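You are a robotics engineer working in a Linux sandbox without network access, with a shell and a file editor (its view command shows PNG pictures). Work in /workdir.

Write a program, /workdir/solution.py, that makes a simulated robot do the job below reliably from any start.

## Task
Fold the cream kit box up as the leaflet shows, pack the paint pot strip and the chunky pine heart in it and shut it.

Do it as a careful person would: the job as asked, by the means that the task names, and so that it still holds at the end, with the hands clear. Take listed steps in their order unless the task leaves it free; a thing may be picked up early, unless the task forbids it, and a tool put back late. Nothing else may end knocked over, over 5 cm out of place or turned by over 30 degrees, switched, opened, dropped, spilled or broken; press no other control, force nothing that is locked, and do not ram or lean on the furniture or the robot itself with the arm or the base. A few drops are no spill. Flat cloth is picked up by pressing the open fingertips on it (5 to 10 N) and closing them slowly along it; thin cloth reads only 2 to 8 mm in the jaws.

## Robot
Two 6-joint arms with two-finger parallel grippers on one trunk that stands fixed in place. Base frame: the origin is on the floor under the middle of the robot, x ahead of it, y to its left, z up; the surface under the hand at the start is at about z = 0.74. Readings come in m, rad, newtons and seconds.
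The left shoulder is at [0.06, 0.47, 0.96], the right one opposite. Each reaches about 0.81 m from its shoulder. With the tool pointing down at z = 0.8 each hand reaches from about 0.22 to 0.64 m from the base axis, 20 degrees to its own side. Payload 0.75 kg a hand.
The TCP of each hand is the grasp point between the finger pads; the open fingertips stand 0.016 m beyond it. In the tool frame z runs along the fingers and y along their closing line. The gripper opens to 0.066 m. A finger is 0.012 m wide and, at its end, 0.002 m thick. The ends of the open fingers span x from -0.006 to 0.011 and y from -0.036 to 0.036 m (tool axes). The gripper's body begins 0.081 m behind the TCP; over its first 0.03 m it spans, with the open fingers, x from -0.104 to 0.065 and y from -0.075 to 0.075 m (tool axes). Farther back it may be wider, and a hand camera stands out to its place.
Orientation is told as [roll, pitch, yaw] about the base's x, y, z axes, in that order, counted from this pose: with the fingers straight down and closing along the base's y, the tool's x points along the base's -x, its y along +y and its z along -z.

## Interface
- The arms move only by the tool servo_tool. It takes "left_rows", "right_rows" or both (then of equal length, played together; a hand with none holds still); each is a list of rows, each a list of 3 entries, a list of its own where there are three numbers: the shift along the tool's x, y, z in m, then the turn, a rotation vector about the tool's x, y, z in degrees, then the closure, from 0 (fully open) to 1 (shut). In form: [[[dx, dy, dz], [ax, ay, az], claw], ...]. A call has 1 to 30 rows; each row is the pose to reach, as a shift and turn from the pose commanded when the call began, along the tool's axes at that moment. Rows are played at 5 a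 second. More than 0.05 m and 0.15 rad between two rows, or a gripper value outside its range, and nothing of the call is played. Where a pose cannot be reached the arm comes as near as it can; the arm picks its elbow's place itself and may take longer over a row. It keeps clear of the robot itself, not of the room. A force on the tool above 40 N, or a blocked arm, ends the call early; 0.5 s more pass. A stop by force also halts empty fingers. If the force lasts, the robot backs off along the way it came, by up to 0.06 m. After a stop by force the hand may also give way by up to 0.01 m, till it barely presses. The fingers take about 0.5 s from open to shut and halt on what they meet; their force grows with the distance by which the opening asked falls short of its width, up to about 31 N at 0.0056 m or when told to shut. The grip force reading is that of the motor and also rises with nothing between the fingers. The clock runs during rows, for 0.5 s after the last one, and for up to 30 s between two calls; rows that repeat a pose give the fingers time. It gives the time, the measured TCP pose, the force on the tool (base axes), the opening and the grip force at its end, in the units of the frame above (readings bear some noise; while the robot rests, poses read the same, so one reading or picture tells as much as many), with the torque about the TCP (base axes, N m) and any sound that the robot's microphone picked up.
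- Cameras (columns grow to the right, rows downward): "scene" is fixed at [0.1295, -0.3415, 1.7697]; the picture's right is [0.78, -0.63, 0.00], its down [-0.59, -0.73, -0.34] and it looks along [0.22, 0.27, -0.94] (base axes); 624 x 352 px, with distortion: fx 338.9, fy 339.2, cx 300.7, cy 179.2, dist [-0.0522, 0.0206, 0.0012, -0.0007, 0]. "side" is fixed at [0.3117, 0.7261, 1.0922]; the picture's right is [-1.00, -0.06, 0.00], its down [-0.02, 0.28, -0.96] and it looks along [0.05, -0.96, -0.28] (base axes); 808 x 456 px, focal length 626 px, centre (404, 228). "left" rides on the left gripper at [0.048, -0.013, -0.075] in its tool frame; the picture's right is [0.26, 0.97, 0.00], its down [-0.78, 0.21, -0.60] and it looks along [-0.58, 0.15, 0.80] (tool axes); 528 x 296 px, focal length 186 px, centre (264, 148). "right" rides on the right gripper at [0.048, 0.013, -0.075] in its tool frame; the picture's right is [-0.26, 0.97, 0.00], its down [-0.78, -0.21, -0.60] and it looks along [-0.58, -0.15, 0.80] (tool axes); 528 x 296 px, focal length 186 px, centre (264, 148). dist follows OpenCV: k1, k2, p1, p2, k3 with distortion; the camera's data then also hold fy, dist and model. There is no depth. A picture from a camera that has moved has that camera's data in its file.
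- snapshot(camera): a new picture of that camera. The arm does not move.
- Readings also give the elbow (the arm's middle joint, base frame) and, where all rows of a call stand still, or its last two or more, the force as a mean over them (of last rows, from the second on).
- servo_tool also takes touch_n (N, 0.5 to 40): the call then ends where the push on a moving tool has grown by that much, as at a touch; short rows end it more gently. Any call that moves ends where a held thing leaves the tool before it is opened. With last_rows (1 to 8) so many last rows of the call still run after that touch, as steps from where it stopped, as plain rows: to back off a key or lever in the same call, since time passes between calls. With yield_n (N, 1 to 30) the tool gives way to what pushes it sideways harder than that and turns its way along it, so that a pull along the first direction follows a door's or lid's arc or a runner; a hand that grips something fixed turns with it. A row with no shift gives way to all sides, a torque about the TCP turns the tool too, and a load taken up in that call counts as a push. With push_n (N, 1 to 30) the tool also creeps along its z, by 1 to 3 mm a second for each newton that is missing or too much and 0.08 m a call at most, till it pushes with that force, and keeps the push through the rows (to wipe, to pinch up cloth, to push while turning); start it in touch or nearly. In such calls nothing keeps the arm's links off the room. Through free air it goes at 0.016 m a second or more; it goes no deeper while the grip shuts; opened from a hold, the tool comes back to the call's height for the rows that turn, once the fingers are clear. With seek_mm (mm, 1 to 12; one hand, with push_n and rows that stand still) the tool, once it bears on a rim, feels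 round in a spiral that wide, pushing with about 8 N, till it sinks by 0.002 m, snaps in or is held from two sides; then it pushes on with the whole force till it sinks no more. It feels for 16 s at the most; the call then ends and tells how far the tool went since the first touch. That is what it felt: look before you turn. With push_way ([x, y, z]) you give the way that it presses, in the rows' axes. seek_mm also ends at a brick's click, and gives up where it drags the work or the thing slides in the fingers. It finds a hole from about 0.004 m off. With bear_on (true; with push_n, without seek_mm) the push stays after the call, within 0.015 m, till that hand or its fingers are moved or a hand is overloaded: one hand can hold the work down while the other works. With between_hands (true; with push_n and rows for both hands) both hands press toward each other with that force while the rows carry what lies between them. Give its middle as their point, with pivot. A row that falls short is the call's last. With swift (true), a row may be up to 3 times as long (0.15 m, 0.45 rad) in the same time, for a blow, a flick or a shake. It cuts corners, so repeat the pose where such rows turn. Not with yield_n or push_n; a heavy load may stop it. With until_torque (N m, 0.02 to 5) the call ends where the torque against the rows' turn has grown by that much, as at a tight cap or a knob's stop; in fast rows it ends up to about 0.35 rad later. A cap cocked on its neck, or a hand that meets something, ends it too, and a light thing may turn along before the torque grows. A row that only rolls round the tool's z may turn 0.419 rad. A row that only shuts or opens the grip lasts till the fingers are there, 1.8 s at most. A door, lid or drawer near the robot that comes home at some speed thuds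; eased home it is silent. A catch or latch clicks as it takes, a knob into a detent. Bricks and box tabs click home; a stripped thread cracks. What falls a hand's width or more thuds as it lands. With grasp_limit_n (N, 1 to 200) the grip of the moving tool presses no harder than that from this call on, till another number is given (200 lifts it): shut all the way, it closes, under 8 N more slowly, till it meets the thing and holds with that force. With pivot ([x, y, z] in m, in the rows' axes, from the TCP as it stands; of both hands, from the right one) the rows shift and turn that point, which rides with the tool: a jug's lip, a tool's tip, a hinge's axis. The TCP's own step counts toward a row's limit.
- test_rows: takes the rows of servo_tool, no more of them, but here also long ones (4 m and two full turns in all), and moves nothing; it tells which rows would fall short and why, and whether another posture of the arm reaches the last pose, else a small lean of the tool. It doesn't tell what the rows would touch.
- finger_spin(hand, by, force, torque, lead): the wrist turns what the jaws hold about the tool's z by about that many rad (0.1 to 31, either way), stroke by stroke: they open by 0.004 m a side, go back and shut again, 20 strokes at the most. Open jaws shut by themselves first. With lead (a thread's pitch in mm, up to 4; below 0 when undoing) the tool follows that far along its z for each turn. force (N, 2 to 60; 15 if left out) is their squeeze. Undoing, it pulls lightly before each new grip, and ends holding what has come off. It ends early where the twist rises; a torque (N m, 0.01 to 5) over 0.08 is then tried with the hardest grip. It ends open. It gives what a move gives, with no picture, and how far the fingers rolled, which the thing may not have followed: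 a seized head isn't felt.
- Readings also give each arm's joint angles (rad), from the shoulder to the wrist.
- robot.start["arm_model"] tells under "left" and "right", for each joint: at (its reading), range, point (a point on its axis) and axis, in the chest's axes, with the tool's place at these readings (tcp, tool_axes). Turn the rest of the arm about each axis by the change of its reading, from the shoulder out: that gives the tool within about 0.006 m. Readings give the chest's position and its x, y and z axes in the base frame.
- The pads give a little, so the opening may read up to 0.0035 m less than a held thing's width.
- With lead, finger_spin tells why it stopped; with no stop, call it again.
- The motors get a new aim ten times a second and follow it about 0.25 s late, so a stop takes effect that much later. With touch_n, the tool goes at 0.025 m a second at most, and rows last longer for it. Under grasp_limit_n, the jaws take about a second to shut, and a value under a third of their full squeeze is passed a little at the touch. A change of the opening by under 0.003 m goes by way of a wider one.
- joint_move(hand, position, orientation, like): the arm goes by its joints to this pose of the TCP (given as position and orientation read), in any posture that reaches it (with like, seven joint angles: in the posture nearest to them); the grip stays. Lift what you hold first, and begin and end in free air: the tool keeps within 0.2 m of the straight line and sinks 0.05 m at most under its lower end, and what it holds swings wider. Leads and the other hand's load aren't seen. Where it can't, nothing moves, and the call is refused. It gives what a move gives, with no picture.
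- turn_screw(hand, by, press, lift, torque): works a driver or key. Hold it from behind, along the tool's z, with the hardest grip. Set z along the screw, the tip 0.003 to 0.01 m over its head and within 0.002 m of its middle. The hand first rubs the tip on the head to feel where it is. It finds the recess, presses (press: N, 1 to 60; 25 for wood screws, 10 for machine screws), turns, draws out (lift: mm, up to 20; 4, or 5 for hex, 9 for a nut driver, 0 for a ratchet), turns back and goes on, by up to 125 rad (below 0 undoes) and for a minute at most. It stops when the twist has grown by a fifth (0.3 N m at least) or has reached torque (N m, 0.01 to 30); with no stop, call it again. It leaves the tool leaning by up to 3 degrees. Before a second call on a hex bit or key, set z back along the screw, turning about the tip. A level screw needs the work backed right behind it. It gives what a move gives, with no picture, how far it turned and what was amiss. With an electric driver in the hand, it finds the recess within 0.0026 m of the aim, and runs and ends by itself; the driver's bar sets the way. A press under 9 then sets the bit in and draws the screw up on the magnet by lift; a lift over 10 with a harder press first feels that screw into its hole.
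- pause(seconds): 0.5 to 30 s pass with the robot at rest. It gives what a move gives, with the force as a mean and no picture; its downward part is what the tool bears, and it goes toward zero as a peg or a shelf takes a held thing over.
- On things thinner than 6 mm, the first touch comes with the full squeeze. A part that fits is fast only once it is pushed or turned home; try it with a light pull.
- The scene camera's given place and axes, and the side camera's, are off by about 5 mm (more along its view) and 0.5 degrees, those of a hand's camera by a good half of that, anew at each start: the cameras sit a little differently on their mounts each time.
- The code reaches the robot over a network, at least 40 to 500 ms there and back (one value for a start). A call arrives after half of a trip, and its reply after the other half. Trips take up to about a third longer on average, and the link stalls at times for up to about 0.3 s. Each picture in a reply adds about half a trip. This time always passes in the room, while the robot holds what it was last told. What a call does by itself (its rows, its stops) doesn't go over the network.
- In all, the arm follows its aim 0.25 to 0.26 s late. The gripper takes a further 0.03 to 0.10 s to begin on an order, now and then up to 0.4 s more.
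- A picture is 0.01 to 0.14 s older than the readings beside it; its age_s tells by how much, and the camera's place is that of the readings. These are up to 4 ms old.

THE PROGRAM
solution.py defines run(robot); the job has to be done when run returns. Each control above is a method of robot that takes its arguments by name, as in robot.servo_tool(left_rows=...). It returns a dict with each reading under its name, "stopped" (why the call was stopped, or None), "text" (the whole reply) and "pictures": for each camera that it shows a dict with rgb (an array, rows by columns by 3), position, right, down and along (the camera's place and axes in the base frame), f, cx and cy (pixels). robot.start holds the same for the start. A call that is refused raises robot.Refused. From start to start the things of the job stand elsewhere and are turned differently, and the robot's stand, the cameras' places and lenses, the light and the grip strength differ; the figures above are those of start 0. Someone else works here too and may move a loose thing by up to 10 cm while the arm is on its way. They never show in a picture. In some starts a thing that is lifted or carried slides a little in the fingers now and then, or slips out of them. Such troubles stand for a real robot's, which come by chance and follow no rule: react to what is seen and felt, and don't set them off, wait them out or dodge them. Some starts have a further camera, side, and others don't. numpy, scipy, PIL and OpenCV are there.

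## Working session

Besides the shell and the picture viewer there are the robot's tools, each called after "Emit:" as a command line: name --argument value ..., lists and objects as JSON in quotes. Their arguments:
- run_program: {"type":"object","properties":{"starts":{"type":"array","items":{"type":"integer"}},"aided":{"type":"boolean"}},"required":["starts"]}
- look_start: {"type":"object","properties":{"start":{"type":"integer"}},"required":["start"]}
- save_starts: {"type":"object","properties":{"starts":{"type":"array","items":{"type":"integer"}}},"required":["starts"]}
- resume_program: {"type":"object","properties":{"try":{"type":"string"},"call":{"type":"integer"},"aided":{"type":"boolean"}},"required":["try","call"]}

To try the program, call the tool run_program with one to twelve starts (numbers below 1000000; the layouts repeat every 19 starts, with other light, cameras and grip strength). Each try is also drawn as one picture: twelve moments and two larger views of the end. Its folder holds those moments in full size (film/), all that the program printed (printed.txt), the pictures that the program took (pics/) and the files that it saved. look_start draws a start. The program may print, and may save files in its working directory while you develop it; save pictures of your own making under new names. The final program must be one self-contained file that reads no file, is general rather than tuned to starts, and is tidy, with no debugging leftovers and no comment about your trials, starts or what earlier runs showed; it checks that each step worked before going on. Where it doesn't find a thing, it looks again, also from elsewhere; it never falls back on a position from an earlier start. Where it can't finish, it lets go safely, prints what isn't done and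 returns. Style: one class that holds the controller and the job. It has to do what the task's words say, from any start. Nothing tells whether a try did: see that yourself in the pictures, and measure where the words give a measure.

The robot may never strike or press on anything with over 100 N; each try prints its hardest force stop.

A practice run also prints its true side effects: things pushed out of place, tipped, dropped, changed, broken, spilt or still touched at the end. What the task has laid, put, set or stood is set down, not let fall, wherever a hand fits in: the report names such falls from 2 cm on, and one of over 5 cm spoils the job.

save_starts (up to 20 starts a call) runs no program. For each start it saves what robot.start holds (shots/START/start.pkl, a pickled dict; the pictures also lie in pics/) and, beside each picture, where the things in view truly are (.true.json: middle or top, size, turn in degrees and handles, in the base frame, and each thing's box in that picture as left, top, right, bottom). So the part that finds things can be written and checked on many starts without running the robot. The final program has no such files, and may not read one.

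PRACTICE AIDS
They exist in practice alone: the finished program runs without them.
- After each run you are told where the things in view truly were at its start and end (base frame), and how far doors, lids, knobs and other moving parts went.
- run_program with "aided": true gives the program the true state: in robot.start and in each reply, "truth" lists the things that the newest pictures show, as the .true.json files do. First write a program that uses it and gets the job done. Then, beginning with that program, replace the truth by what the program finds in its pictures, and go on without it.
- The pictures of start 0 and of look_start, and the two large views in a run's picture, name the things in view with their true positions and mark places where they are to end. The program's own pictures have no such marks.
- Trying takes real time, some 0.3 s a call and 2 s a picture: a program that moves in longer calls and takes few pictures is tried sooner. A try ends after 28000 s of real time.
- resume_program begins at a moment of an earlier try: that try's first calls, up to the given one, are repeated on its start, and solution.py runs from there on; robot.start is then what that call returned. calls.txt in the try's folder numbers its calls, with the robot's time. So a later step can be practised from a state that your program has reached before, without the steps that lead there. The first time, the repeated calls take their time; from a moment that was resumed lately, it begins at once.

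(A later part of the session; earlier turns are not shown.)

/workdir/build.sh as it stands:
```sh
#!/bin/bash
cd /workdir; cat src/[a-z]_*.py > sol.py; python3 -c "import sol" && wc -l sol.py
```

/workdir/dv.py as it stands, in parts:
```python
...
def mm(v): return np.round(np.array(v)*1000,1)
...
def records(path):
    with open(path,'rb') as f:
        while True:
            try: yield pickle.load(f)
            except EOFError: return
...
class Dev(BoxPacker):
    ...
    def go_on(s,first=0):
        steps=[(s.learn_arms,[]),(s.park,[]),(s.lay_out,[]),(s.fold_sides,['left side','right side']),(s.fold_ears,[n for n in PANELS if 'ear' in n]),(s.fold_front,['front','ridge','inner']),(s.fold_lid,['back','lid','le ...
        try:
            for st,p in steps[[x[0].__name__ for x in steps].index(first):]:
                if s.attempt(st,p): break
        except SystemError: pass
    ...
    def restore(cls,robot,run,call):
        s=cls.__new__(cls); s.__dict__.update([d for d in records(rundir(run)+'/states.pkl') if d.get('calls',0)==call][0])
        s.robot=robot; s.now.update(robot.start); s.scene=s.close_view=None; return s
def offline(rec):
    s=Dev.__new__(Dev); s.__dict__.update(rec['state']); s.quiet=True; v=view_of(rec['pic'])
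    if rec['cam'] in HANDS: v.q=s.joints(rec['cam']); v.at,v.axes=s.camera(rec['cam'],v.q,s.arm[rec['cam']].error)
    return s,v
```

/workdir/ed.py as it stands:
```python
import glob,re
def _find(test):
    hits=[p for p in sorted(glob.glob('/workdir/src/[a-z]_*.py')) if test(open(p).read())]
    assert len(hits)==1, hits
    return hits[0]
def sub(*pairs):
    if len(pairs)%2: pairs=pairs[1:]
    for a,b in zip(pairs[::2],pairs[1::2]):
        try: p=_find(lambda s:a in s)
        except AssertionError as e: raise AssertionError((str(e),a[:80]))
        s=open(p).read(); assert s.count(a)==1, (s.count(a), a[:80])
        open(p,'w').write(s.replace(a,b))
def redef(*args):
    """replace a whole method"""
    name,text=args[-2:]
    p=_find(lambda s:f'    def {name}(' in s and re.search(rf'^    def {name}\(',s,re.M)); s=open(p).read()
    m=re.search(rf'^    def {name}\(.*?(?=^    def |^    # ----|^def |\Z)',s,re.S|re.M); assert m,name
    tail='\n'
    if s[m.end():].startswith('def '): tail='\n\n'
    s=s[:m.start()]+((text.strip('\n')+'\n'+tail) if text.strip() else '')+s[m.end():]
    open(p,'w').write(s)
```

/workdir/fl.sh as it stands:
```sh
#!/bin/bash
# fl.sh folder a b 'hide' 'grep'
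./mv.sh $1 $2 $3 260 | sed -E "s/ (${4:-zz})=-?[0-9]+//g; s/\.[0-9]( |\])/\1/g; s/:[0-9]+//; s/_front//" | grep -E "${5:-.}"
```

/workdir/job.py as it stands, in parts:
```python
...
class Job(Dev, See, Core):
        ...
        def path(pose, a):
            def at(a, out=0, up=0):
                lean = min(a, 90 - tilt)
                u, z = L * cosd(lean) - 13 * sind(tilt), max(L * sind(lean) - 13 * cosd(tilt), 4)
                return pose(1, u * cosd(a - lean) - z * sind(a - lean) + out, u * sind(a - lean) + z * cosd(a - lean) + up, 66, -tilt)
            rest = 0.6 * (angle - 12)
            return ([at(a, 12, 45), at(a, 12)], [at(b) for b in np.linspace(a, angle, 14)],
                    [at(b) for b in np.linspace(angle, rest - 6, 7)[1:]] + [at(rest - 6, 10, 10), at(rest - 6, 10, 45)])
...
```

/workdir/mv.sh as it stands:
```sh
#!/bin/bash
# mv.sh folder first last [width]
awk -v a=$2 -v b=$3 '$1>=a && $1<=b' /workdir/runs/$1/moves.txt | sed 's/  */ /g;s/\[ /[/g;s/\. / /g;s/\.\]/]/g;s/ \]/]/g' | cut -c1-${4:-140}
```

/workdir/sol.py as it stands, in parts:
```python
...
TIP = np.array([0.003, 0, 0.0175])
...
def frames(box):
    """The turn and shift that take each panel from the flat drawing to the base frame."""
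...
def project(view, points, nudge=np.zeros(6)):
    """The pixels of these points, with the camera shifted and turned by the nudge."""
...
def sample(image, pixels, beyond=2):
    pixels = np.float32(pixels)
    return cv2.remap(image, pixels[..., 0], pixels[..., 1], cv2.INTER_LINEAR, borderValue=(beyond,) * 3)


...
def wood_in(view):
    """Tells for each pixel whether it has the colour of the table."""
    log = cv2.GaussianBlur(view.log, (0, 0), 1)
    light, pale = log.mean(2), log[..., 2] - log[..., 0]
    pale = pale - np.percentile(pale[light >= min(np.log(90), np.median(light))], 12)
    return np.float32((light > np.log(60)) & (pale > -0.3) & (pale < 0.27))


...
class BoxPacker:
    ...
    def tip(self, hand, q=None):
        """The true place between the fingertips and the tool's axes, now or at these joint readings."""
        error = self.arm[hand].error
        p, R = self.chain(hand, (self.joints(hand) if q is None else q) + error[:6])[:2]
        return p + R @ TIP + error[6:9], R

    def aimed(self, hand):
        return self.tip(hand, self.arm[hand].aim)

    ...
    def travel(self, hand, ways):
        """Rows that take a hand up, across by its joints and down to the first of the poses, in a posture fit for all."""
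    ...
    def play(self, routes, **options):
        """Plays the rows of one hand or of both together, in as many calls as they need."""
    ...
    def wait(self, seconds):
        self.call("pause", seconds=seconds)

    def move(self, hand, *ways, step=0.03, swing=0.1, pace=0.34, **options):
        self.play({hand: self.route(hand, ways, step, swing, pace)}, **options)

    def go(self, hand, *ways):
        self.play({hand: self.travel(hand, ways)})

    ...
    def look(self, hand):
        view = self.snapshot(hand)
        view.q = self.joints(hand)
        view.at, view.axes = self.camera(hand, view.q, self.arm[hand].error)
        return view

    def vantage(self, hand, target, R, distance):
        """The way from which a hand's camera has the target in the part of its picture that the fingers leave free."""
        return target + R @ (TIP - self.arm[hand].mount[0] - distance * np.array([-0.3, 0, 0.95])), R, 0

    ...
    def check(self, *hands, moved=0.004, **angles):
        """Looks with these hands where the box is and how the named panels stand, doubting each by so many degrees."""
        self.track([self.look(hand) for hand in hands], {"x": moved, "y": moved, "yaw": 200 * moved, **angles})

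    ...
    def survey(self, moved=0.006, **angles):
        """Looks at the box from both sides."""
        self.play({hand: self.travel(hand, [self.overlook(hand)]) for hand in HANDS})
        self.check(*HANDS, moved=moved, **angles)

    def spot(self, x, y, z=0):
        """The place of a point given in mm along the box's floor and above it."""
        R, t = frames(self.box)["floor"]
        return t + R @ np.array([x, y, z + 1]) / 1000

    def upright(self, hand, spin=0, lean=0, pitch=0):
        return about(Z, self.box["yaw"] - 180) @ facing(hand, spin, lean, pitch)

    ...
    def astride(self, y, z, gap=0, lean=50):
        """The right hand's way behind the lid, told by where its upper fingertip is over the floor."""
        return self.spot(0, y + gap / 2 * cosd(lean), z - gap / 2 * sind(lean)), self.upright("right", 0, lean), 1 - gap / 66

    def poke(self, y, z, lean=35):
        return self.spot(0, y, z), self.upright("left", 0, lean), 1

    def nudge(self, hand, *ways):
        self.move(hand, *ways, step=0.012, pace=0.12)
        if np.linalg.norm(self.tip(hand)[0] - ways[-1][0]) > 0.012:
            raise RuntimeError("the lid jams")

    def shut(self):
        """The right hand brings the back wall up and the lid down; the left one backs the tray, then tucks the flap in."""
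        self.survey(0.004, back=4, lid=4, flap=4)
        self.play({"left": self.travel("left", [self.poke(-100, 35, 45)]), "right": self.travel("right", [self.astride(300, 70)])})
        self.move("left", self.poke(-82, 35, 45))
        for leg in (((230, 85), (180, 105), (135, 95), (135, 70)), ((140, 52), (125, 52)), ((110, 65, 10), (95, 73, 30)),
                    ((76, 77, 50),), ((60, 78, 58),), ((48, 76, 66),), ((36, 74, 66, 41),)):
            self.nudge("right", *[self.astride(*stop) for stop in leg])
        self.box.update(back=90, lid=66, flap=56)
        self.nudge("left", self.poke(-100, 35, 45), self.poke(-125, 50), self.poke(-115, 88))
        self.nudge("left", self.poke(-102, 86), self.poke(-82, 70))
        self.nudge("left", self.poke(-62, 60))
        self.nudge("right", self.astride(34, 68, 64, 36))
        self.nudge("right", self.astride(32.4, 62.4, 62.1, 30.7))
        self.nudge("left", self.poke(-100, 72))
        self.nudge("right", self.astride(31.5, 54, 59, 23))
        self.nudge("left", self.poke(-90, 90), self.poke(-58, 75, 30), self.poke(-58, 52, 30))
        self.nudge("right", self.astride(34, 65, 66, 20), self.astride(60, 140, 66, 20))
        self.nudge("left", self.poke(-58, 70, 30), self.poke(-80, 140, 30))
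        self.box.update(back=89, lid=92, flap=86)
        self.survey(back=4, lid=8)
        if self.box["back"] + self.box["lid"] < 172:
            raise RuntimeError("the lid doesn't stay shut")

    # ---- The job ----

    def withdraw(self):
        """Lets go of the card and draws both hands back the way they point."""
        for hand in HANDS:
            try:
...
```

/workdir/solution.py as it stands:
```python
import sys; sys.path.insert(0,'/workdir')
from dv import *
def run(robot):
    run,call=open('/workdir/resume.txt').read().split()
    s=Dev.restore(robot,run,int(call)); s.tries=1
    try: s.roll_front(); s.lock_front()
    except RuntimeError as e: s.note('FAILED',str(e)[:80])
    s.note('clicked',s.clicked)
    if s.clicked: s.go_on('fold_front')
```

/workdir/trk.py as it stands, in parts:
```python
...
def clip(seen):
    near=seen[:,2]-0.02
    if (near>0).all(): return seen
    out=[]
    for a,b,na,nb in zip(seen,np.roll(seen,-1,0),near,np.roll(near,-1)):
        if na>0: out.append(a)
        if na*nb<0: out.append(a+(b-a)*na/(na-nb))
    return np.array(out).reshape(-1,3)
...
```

View /workdir/v/a.png

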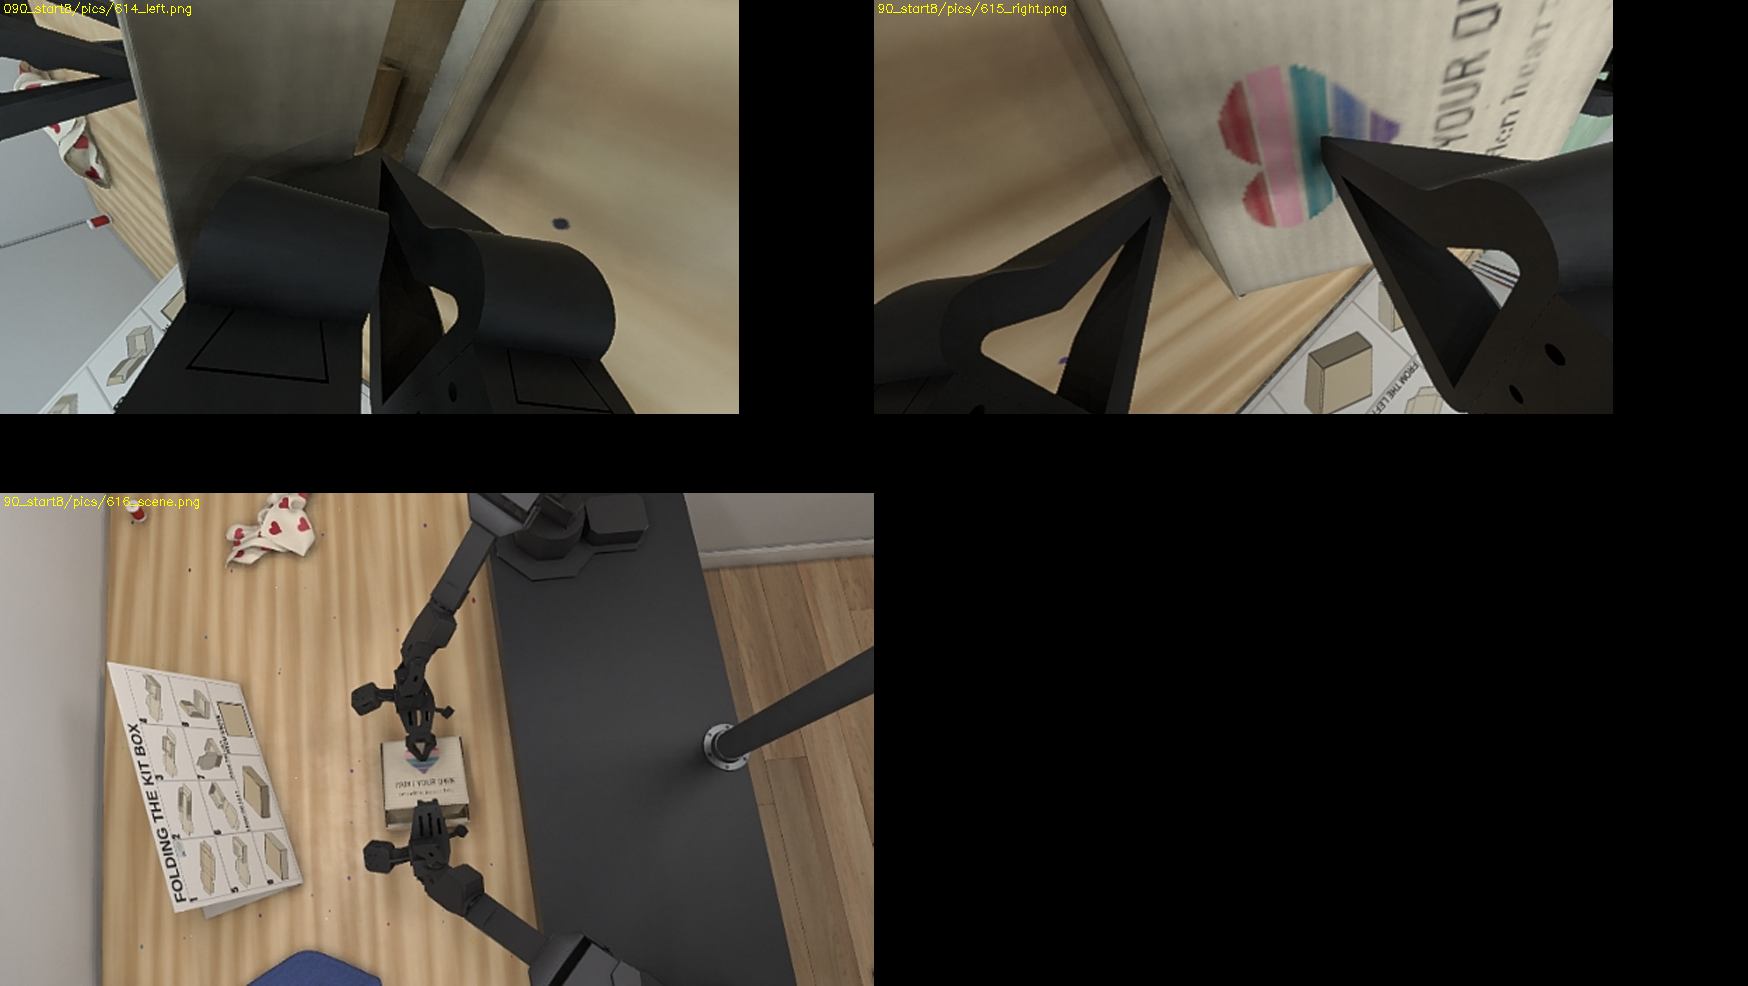

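```bash
cd /workdir; cat > t1.py <<'E'
from dv import *
recs=list(records('runs/090_start8/pics.pkl'))
s,v=offline(recs[-3])
p,R=s.tip('left'); a=s.aimed('left')[0]; B,o=frames(s.box)['floor']
print(mm(B.T@(p-o)),mm(B.T@(p-a)),B.T@s.now['left_wrist_force'])
s,v=offline(recs[-2])
im=recs[-2]['pic']['rgb']
p,R=s.tip('right'); tcp=p-R@TIP
g=(np.clip(im/255.*3,0,1)**0.7*255).astype(np.uint8)
g=cv2.resize(g,None,fx=3,fy=3,interpolation=cv2.INTER_CUBIC)
for z in range(16,-60,-10):
  for y in range(30,70,5):
    x=8.38+(16-z)*0.1945
    for sg in (1,-1):
      q=(project(v,tcp+R@np.array([x,sg*y,z])/1000)+0.5)*3
      cv2.circle(g,tuple(int(k) for k in q),2,(255,0,0) if y%10 else (0,255,0),-1)
      if y==30: cv2.putText(g,str(z),tuple(int(k) for k in q),0,0.5,(255,255,0),1)
cv2.imwrite('v/a.png',g[250:,:,::-1])
E
python3 t1.py
```

```text
[ -2.  -67.3  53.4] [-2.  -5.3 -7.6] [-0.18274463 -3.10106504 -3.8       ]
```

View /workdir/v/a.png

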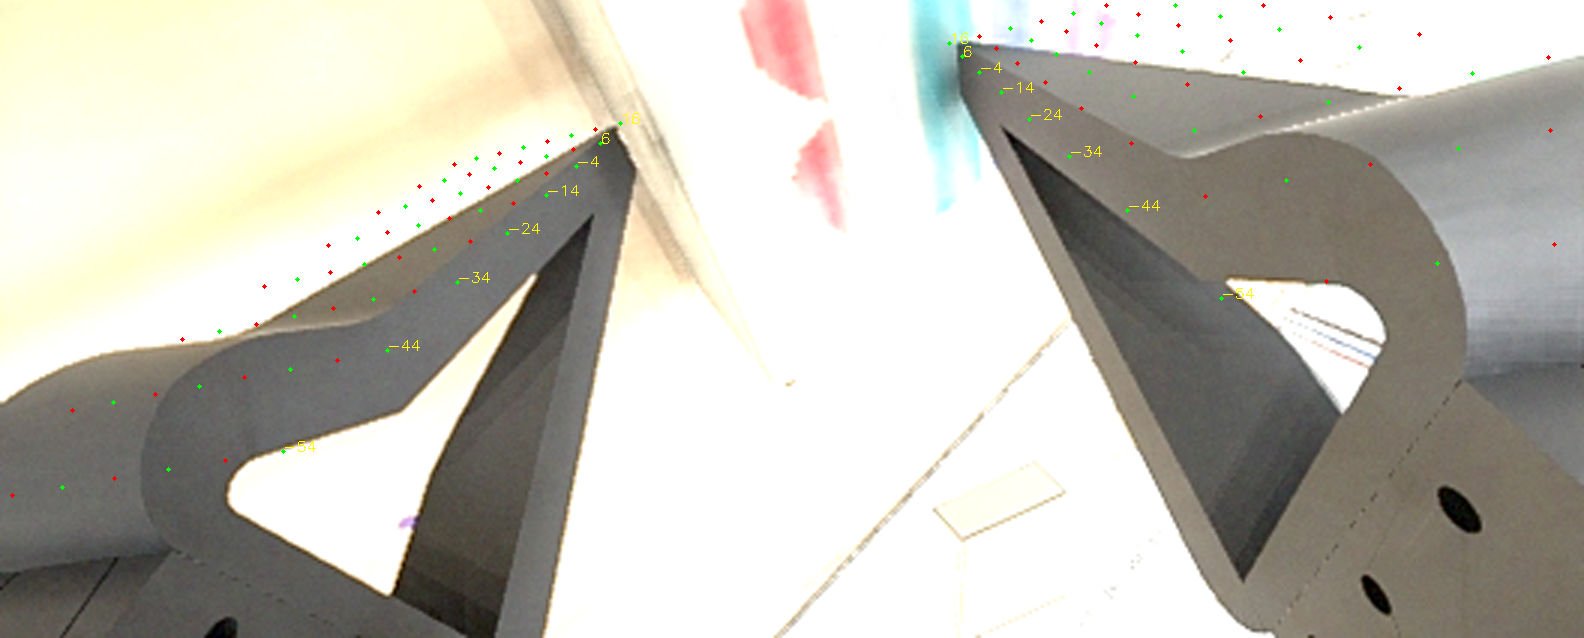

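```bash
cd /workdir
cat > t1.py <<'E'
from ed import *
redef('shut','''    def flap_edge(self, **angles):
        """Where the flap's free edge is, in mm along the box's floor and above it."""
        placed = frames({**self.box, **angles})
        (R, t), (B, floor) = placed["flap"], placed["floor"]
        return 1000 * (B.T @ (t + R @ [0, 0.33, 0] - floor))[1:]

    def lower_lid(self):
        """The right hand brings the back wall up and the lid down till the wings are in, while the left one backs the tray."""
        begun = self.box["back"] > 70 and self.box["lid"] > 55
        over = self.astride(50, 110, 66, 41) if begun else self.astride(300, 70)
        self.play({"left": self.travel("left", [self.poke(-125 if begun else -100, 35, 45)]), "right": self.travel("right", [over])})
        if not begun:
            self.move("left", self.poke(-82, 35, 45))
            for leg in (((230, 85), (180, 105), (135, 95), (135, 70)), ((140, 52), (125, 52)), ((110, 65, 10), (95, 73, 30)),
                        ((76, 77, 50),), ((60, 78, 58),), ((48, 76, 66),)):
                self.nudge("right", *[self.astride(*stop) for stop in leg])
            self.box.update(back=86, lid=69)
        self.nudge("right", self.astride(36, 74, 66, 41))
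        self.nudge("left", self.poke(-125, 35, 45), (*self.poke(-150, 75)[:2], 0))

    def tuck_flap(self):
        """The left fingers carry the flap's edge over the front wall, and the right hand presses the lid down on it."""
        self.check("left", moved=0.003, lid=4, flap=5)
        y, z = self.flap_edge()
        lid = min(self.box["lid"], 157 - self.box["back"])
        arc = [self.flap_edge(lid=lid, flap=flap) for flap in np.linspace(self.box["flap"] + 12, 100, 4)]
        self.nudge("left", self.poke(y - 20, z - 3), self.poke(y + 6, z - 9), *[self.poke(y + 2, z - 7) for y, z in arc])
        self.nudge("left", self.poke(-54, 54))
        self.nudge("right", self.astride(34, 68, 64, 36))
        self.nudge("right", self.astride(32.4, 62.4, 62.1, 30.7))
        self.nudge("left", self.poke(-62, 56))
        self.nudge("left", self.poke(-100, 72))
        self.nudge("right", self.astride(31.5, 54, 59, 23))

    def shut(self):
        self.survey(0.004, back=4, lid=4, flap=4)
        self.lower_lid()
        self.tuck_flap()
        self.nudge("left", self.poke(-90, 90), self.poke(-58, 75, 30), self.poke(-58, 52, 30))
        self.wait(5)
        self.nudge("right", self.astride(34, 65, 66, 20), self.astride(60, 140, 66, 20))
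        self.nudge("left", self.poke(-58, 70, 30), self.poke(-80, 140, 30))
        self.box.update(back=89, lid=90, flap=70)
        self.survey(back=4, lid=8, flap=25)
        if self.box["back"] + self.box["lid"] < 174 or self.box["flap"] < 65:
            raise RuntimeError("the lid doesn't stay shut")
''')
E
python3 t1.py && ./build.sh; cat > res.py <<'E'
import sys; sys.path.insert(0,'/workdir')
from dv import *
def run(robot):
    run,call,step=open('/workdir/resume.txt').read().split()
    s=Dev.restore(robot,run,int(call)); s.tries=2
    s.go_on(step)
E
cp res.py solution.py; echo "090_start8 537 shut" > resume.txt; grep -n "def flap_edge" sol.py
```

```text
1530 sol.py
1429:    def flap_edge(self, **angles):
```

Emit:
resume_program --try "090_start8" --call 537 --aided true

```text
start 8: the program ran to its end; ended at 1278 s after 64 calls; force stops 0; side effects: none; picture: runs/091_start8/film.png
truly, at the start (base frame, m): cream kit box middle [0.416, -0.164, 0.741], turned 164.0 degrees; paint pot strip middle [0.528, 0.185, 0.752], turned 98.0 degrees; cream kit box inside top [0.416, -0.166, 0.742], turned 164.0 degrees; chunky pine heart middle [0.292, 0.105, 0.75], turned 92.0 degrees; cream kit box back wall middle [0.387, -0.267, 0.741], turned to -0.0 degrees (shut 90.0, open 0.0); cream kit box right back ear middle [0.289, -0.239, 0.741], turned to 0.0 degrees (shut 90.0, open 0.0); cream kit box right side middle [0.317, -0.136, 0.741], turned to -0.0 degrees (shut 90.0, open 0.0); cream kit box left back ear middle [0.486, -0.294, 0.741], turned to 0.0 degrees (shut 90.0, open 0.0); cream kit box left side middle [0.515, -0.192, 0.741], turned to -0.0 degrees (shut 90.0, open 0.0); cream kit box lid middle [0.359,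 -0.366, 0.741], turned to 0.0 degrees (shut 90.0, open 0.0); cream kit box right lid wing middle [0.269, -0.344, 0.741], turned to 0.0 degrees (shut 90.0, open 0.0); cream kit box front wall middle [0.445, -0.061, 0.741], turned to -0.0 degrees (shut 90.0, open 0.0); cream kit box right front ear middle [0.346, -0.034, 0.741], turned to -0.0 degrees (shut 90.0, open 0.0); cream kit box wall top middle [0.453, -0.033, 0.741], turned to -0.0 degrees (shut 90.0, open 0.0); cream kit box left lid wing middle [0.447, -0.394, 0.741], turned to 0.0 degrees (shut 90.0, open 0.0); cream kit box left front ear middle [0.543, -0.089, 0.741], turned to -0.0 degrees (shut 90.0, open 0.0)
truly, at the end (base frame, m): cream kit box middle [0.352, -0.009, 0.741], turned 179.0 degrees; cream kit box inside top [0.352, -0.011, 0.742], turned 179.0 degrees; cream kit box wall top middle [0.353, 0.069, 0.794], turned to 86.3 degrees (shut 90.0, open 0.0); cream kit box right front ear middle [0.307, 0.069, 0.767], turned to 89.6 degrees (shut 90.0, open 0.0); cream kit box front wall middle [0.353, 0.072, 0.768], turned to 89.5 degrees (shut 90.0, open 0.0); cream kit box inner wall middle [0.353, 0.065, 0.768], turned to 92.9 degrees (shut 90.0, open 0.0); cream kit box lid flap middle [0.353, 0.061, 0.765], turned to 85.2 degrees (shut 90.0, open 0.0); cream kit box right back ear middle [0.304, -0.087, 0.767], turned to 89.5 degrees (shut 90.0, open 0.0); cream kit box back wall middle [0.351, -0.091, 0.768], turned to 87.8 degrees (shut 90.0, open 0.0); cream kit box lid middle [0.352, -0.016, 0.791], turned to 94.6 degrees (shut 90.0, open 0.0); cream kit box left back ear middle [0.399, -0.088, 0.767], turned to 89.5 degrees (shut 90.0, open 0.0); cream kit box right side middle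 [0.276, -0.008, 0.768], turned to 90.7 degrees (shut 90.0, open 0.0); cream kit box right lid wing middle [0.28, -0.012, 0.77], turned to 90.6 degrees (shut 90.0, open 0.0); cream kit box left lid wing middle [0.424, -0.014, 0.77], turned to 90.4 degrees (shut 90.0, open 0.0); cream kit box left side middle [0.429, -0.01, 0.768], turned to 90.0 degrees (shut 90.0, open 0.0); blue sock middle [0.599, 0.345, 0.744], its own corners (two of the hem, then the upper outer ends) [[0.458, 0.382, 0.745], [0.591, 0.279, 0.745], [0.751, 0.352, 0.746], [0.724, 0.402, 0.747]], the middle of its top edge [0.571, 0.35, 0.741], 100% lying open
truly, parts that move: cream kit box back wall turns from 90 (shut) to 0 (open) degrees: -0 at the start, -2.1 to 87.8 on the way, 87.8 at the end; cream kit box right back ear turns from 90 (shut) to 0 (open) degrees: 0 at the start, 0 to 94.2 on the way, 89.5 at the end; cream kit box right side turns from 90 (shut) to 0 (open) degrees: -0 at the start, -0 to 90.9 on the way, 90.7 at the end; cream kit box left back ear turns from 90 (shut) to 0 (open) degrees: 0 at the start, 0 to 106.9 on the way, 89.5 at the end; cream kit box left side turns from 90 (shut) to 0 (open) degrees: -0 at the start, -0 to 90.3 on the way, 90 at the end; cream kit box lid turns from 90 (shut) to 0 (open) degrees: 0 at the start, -1.1 to 104.5 on the way, 94.6 at the end; cream kit box right lid wing turns from 90 (shut) to 0 (open) degrees: 0 at the start, 0 to 155.5 on the way, 90.6 at the end; cream kit box front wall turns from 90 (shut) to 0 (open) degrees: -0 at the start, -0 to 90.6 on the way, 89.5 at the end
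```

```bash
cd /workdir; cat runs/091_start8/log.txt | cut -c1-200 | tail -20; ./fl.sh 091_start8 548 600 'Lb|Rb|Lf|Rf|front|ridge|inner|Rs|Ls|Rw|Lw' 'nudge'
```

```text
[539 1155] == STEP shut
[542 1159] see survey 348,-5,180 off [0 2 1] back=12/12 lid=38/37 flap=58/58 
[553 1184] see tuck_flap 351,-4,180 off [1 1 1] lid=68/69 flap=62/58 
[567 1215] see survey 352,-8,180 off [0 1 1] back=88/88 lid=93/94 flap=47/86 
[567 1215] FAILED the lid doesn't stay shut @ ['shut:1474'] Rs=91 Ls=90 Rf=90 Rb=90 Lb=90 front=90 ridge=86 inner=93 back=88 lid=94 Rw=91 Lw=90 flap=86 box=352,-9,179
[574 1223] see survey 352,-8,180 off [0 1 1] back=88/88 lid=93/94 flap=43/86 
[577 1228] see survey 352,-8,180 off [0 1 1] back=88/88 lid=93/94 flap=43/86 
[577 1228] == STEP shut
[580 1232] see survey 352,-8,180 off [0 1 1] back=88/88 lid=93/94 flap=42/86 
[584 1242] see tuck_flap 353,-8,180 off [1 1 1] lid=96/94 flap=42/86 
[598 1274] see survey 352,-8,180 off [0 1 1] back=88/88 lid=93/95 flap=45/85 
[598 1274] FAILED the lid doesn't stay shut @ ['shut:1474'] Rs=91 Ls=90 Rf=90 Rb=90 Lb=90 front=90 ridge=86 inner=93 back=88 lid=95 Rw=91 Lw=90 flap=85 box=352,-9,179
548 nudge r [-7 100 58] lag [-7 8 -1] F [4 9 8] op 50 0 | back=61 lid=59 box=354,-2,180
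549 nudge r [-3 82 56] lag [-3 3 -1] F [2 5 4] op 58 0 | back=78 lid=54 box=351,-3,180
550 nudge r [-0 71 50] lag [-0 2 -2] F [2 3 1] op 66 0 | back=84 lid=63 flap=58 box=350,-5,179
551 nudge r [-0 61 54] lag [-0 0 -0] F [1 1 -3] op 66 0 | back=85 lid=69 flap=58 box=350,-5,179
552 nudge l [0 -150 77] lag [0 -0 0] F [0 1 -4] op 65 0 | back=85 lid=69 flap=58 box=350,-5,179
554 nudge l [-0 -65 68] lag [-0 -2 -4] F [3 -4 1] op 0 16 | back=85 lid=67 flap=96 box=350,-5,179
555 nudge l [-1 -56 54] lag [-1 -2 -1] F [2 -4 2] op 0 16 | back=85 lid=70 flap=106 box=351,-8,179
556 nudge r [-1 58 54] lag [-1 -1 3] F [3 4 7] op 66 0 | back=86 lid=74 flap=111 box=352,-7,179
557 nudge r [-2 58 51] lag [-2 -0 3] F [5 6 8] op 62 1 | back=87 lid=79 flap=116 box=353,-7,179
558 nudge l [-0 -64 54] lag [-0 -2 -3] F [-4 3 -3] op 0 16 | back=87 lid=82 flap=104 box=353,-7,179
559 nudge l [-0 -99 73] lag [-0 0 -0] F [-3 3 -2] op 0 16 | back=87 lid=83 flap=93 box=353,-8,179
560 nudge r [-0 59 43] lag [-0 0 -1] F [3 4 1] op 58 0 | back=88 lid=92 flap=87 box=352,-9,179
561 nudge l [1 -59 52] lag [1 -1 -2] F [-1 -1 2] op 0 16 | back=88 lid=94 flap=86 box=352,-9,179
563 nudge r [0 91 129] lag [0 0 -1] F [-3 -3 -2] op 65 0 | back=88 lid=94 flap=86 box=352,-9,179
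564 nudge l [-0 -81 140] lag [-0 -1 -1] F [-2 1 -2] op 0 16 | back=88 lid=94 flap=86 box=352,-9,179
582 nudge r [-0 62 52] lag [-0 1 -1] F [2 2 1] op 65 0 | back=88 lid=94 flap=86 box=352,-9,179
583 nudge l [-0 -148 76] lag [-0 1 -0] F [1 -0 -3] op 66 0 | back=88 lid=94 flap=86 box=352,-9,179
585 nudge l [0 -67 62] lag [0 -1 -2] F [3 -4 2] op 0 18 | back=88 lid=94 flap=86 box=352,-9,179
586 nudge l [0 -55 54] lag [0 -1 -1] F [4 -2 2] op 0 17 | back=88 lid=94 flap=86 box=352,-9,179
587 nudge r [0 61 49] lag [0 1 -1] F [2 3 1] op 65 0 | back=88 lid=94 flap=86 box=352,-9,179
588 nudge r [0 60 46] lag [0 1 -1] F [4 3 1] op 62 0 | back=88 lid=94 flap=86 box=352,-9,179
589 nudge l [-0 -63 55] lag [-0 -1 -2] F [-4 3 -3] op 0 17 | back=88 lid=94 flap=86 box=352,-9,179
590 nudge l [1 -100 72] lag [1 -0 -1] F [-2 3 -3] op 0 17 | back=88 lid=94 flap=86 box=352,-9,179
591 nudge r [0 59 42] lag [0 0 -2] F [3 3 1] op 58 0 | back=88 lid=94 flap=86 box=352,-9,179
592 nudge l [2 -60 49] lag [2 -2 -5] F [1 -1 3] op 0 18 | back=88 lid=95 flap=85 box=352,-9,179
594 nudge r [1 92 129] lag [1 1 -1] F [-4 -3 -1] op 65 0 | back=88 lid=95 flap=85 box=352,-9,179
595 nudge l [1 -83 138] lag [1 -3 -3] F [-2 1 -2] op 0 18 | back=88 lid=95 flap=85 box=352,-9,179
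```

```bash
cd /workdir
cat > t1.py <<'E'
from ed import *
sub('''        self.box.update(back=89, lid=90, flap=70)
        self.survey(back=4, lid=8, flap=25)
        if self.box["back"] + self.box["lid"] < 174 or self.box["flap"] < 65:
            raise RuntimeError("the lid doesn't stay shut")
''','''        self.box.update(back=89, lid=92, flap=86)
        self.survey(back=4, lid=8)
        self.go("left", self.vantage("left", self.spot(0, -80, 50), self.upright("left"), 0.18))
        view, before = self.look("left"), np.array([[self.spot(x, -94, 35) for x in range(-40, 41, 10)]])
        if sample(wood_in(view), project(view, before), 0).mean() < 0.4:
            self.box.update(lid=85, flap=45)
            raise RuntimeError("the flap is outside the front wall")
        if self.box["back"] + self.box["lid"] < 177:
            raise RuntimeError("the lid doesn't stay shut")
''')
E
python3 t1.py && ./build.sh; cat full.py; cp full.py solution.py; cat br.py
```

```text
1535 sol.py
import sys; sys.path.insert(0,'/workdir')
from dv import *
def run(robot):
    s=Dev(robot); s.tries=3; s.run()
import glob,re,sys
run=int(sys.argv[1]); first=int(sys.argv[2]) if len(sys.argv)>2 else 0
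for d in sorted(glob.glob(f'/workdir/runs/{run:03d}_*')):
    if len(sys.argv)>3 and not d.endswith('start'+sys.argv[3]): continue
    print('##',d.split('_')[-1]); out=[]
    for l in open(d+'/log.txt'):
        if not l.startswith('['): out.append(l.strip()[-120:]+'\n'); continue
        c,t=l.split(']')[0][1:].split(); r=re.sub(r' +',' ',l.split(']',1)[1]).strip()
        if int(c)<first: continue
        if r.startswith('see '):
            w=r.split()[1].split(':')[0]; a=r.split(']')[1].strip(); off=r.split('[')[1].split(']')[0].strip()
            bad=[x for x in a.split() if '/' in x and 'nan' not in x and abs(float(x.split('=')[1].split('/')[0])-float(x.split('/')[1]))>5]
            if w=='relocate': out.append(c+':R'+r.split()[2])
            elif w=='straddle': pass
            else: out.append(c+':'+(a if w!='let_go' else ' '.join(a.split()[:1]+[b for b in bad if b!=a.split()[0]])) )
        elif r.startswith('FAILED'): out.append('\n  '+c+' '+r.replace("'",'').replace('the arm was stopped: stopped in ','').replace(', move:','').replace('the force on the tool passe','F')[:200]+'\n')
        elif r.startswith('== DONE'): out.append(f'|{r.split()[2]} {c} t{t}'+('' if r.split()[2] in('learn_arms','park','lay_out','<lambda>') else ' '+' '.join(r.split()[3:-2]))+'|\n')
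        elif r.startswith('CRASH'): out.append('CRASH')
    print(' '.join(out))
```

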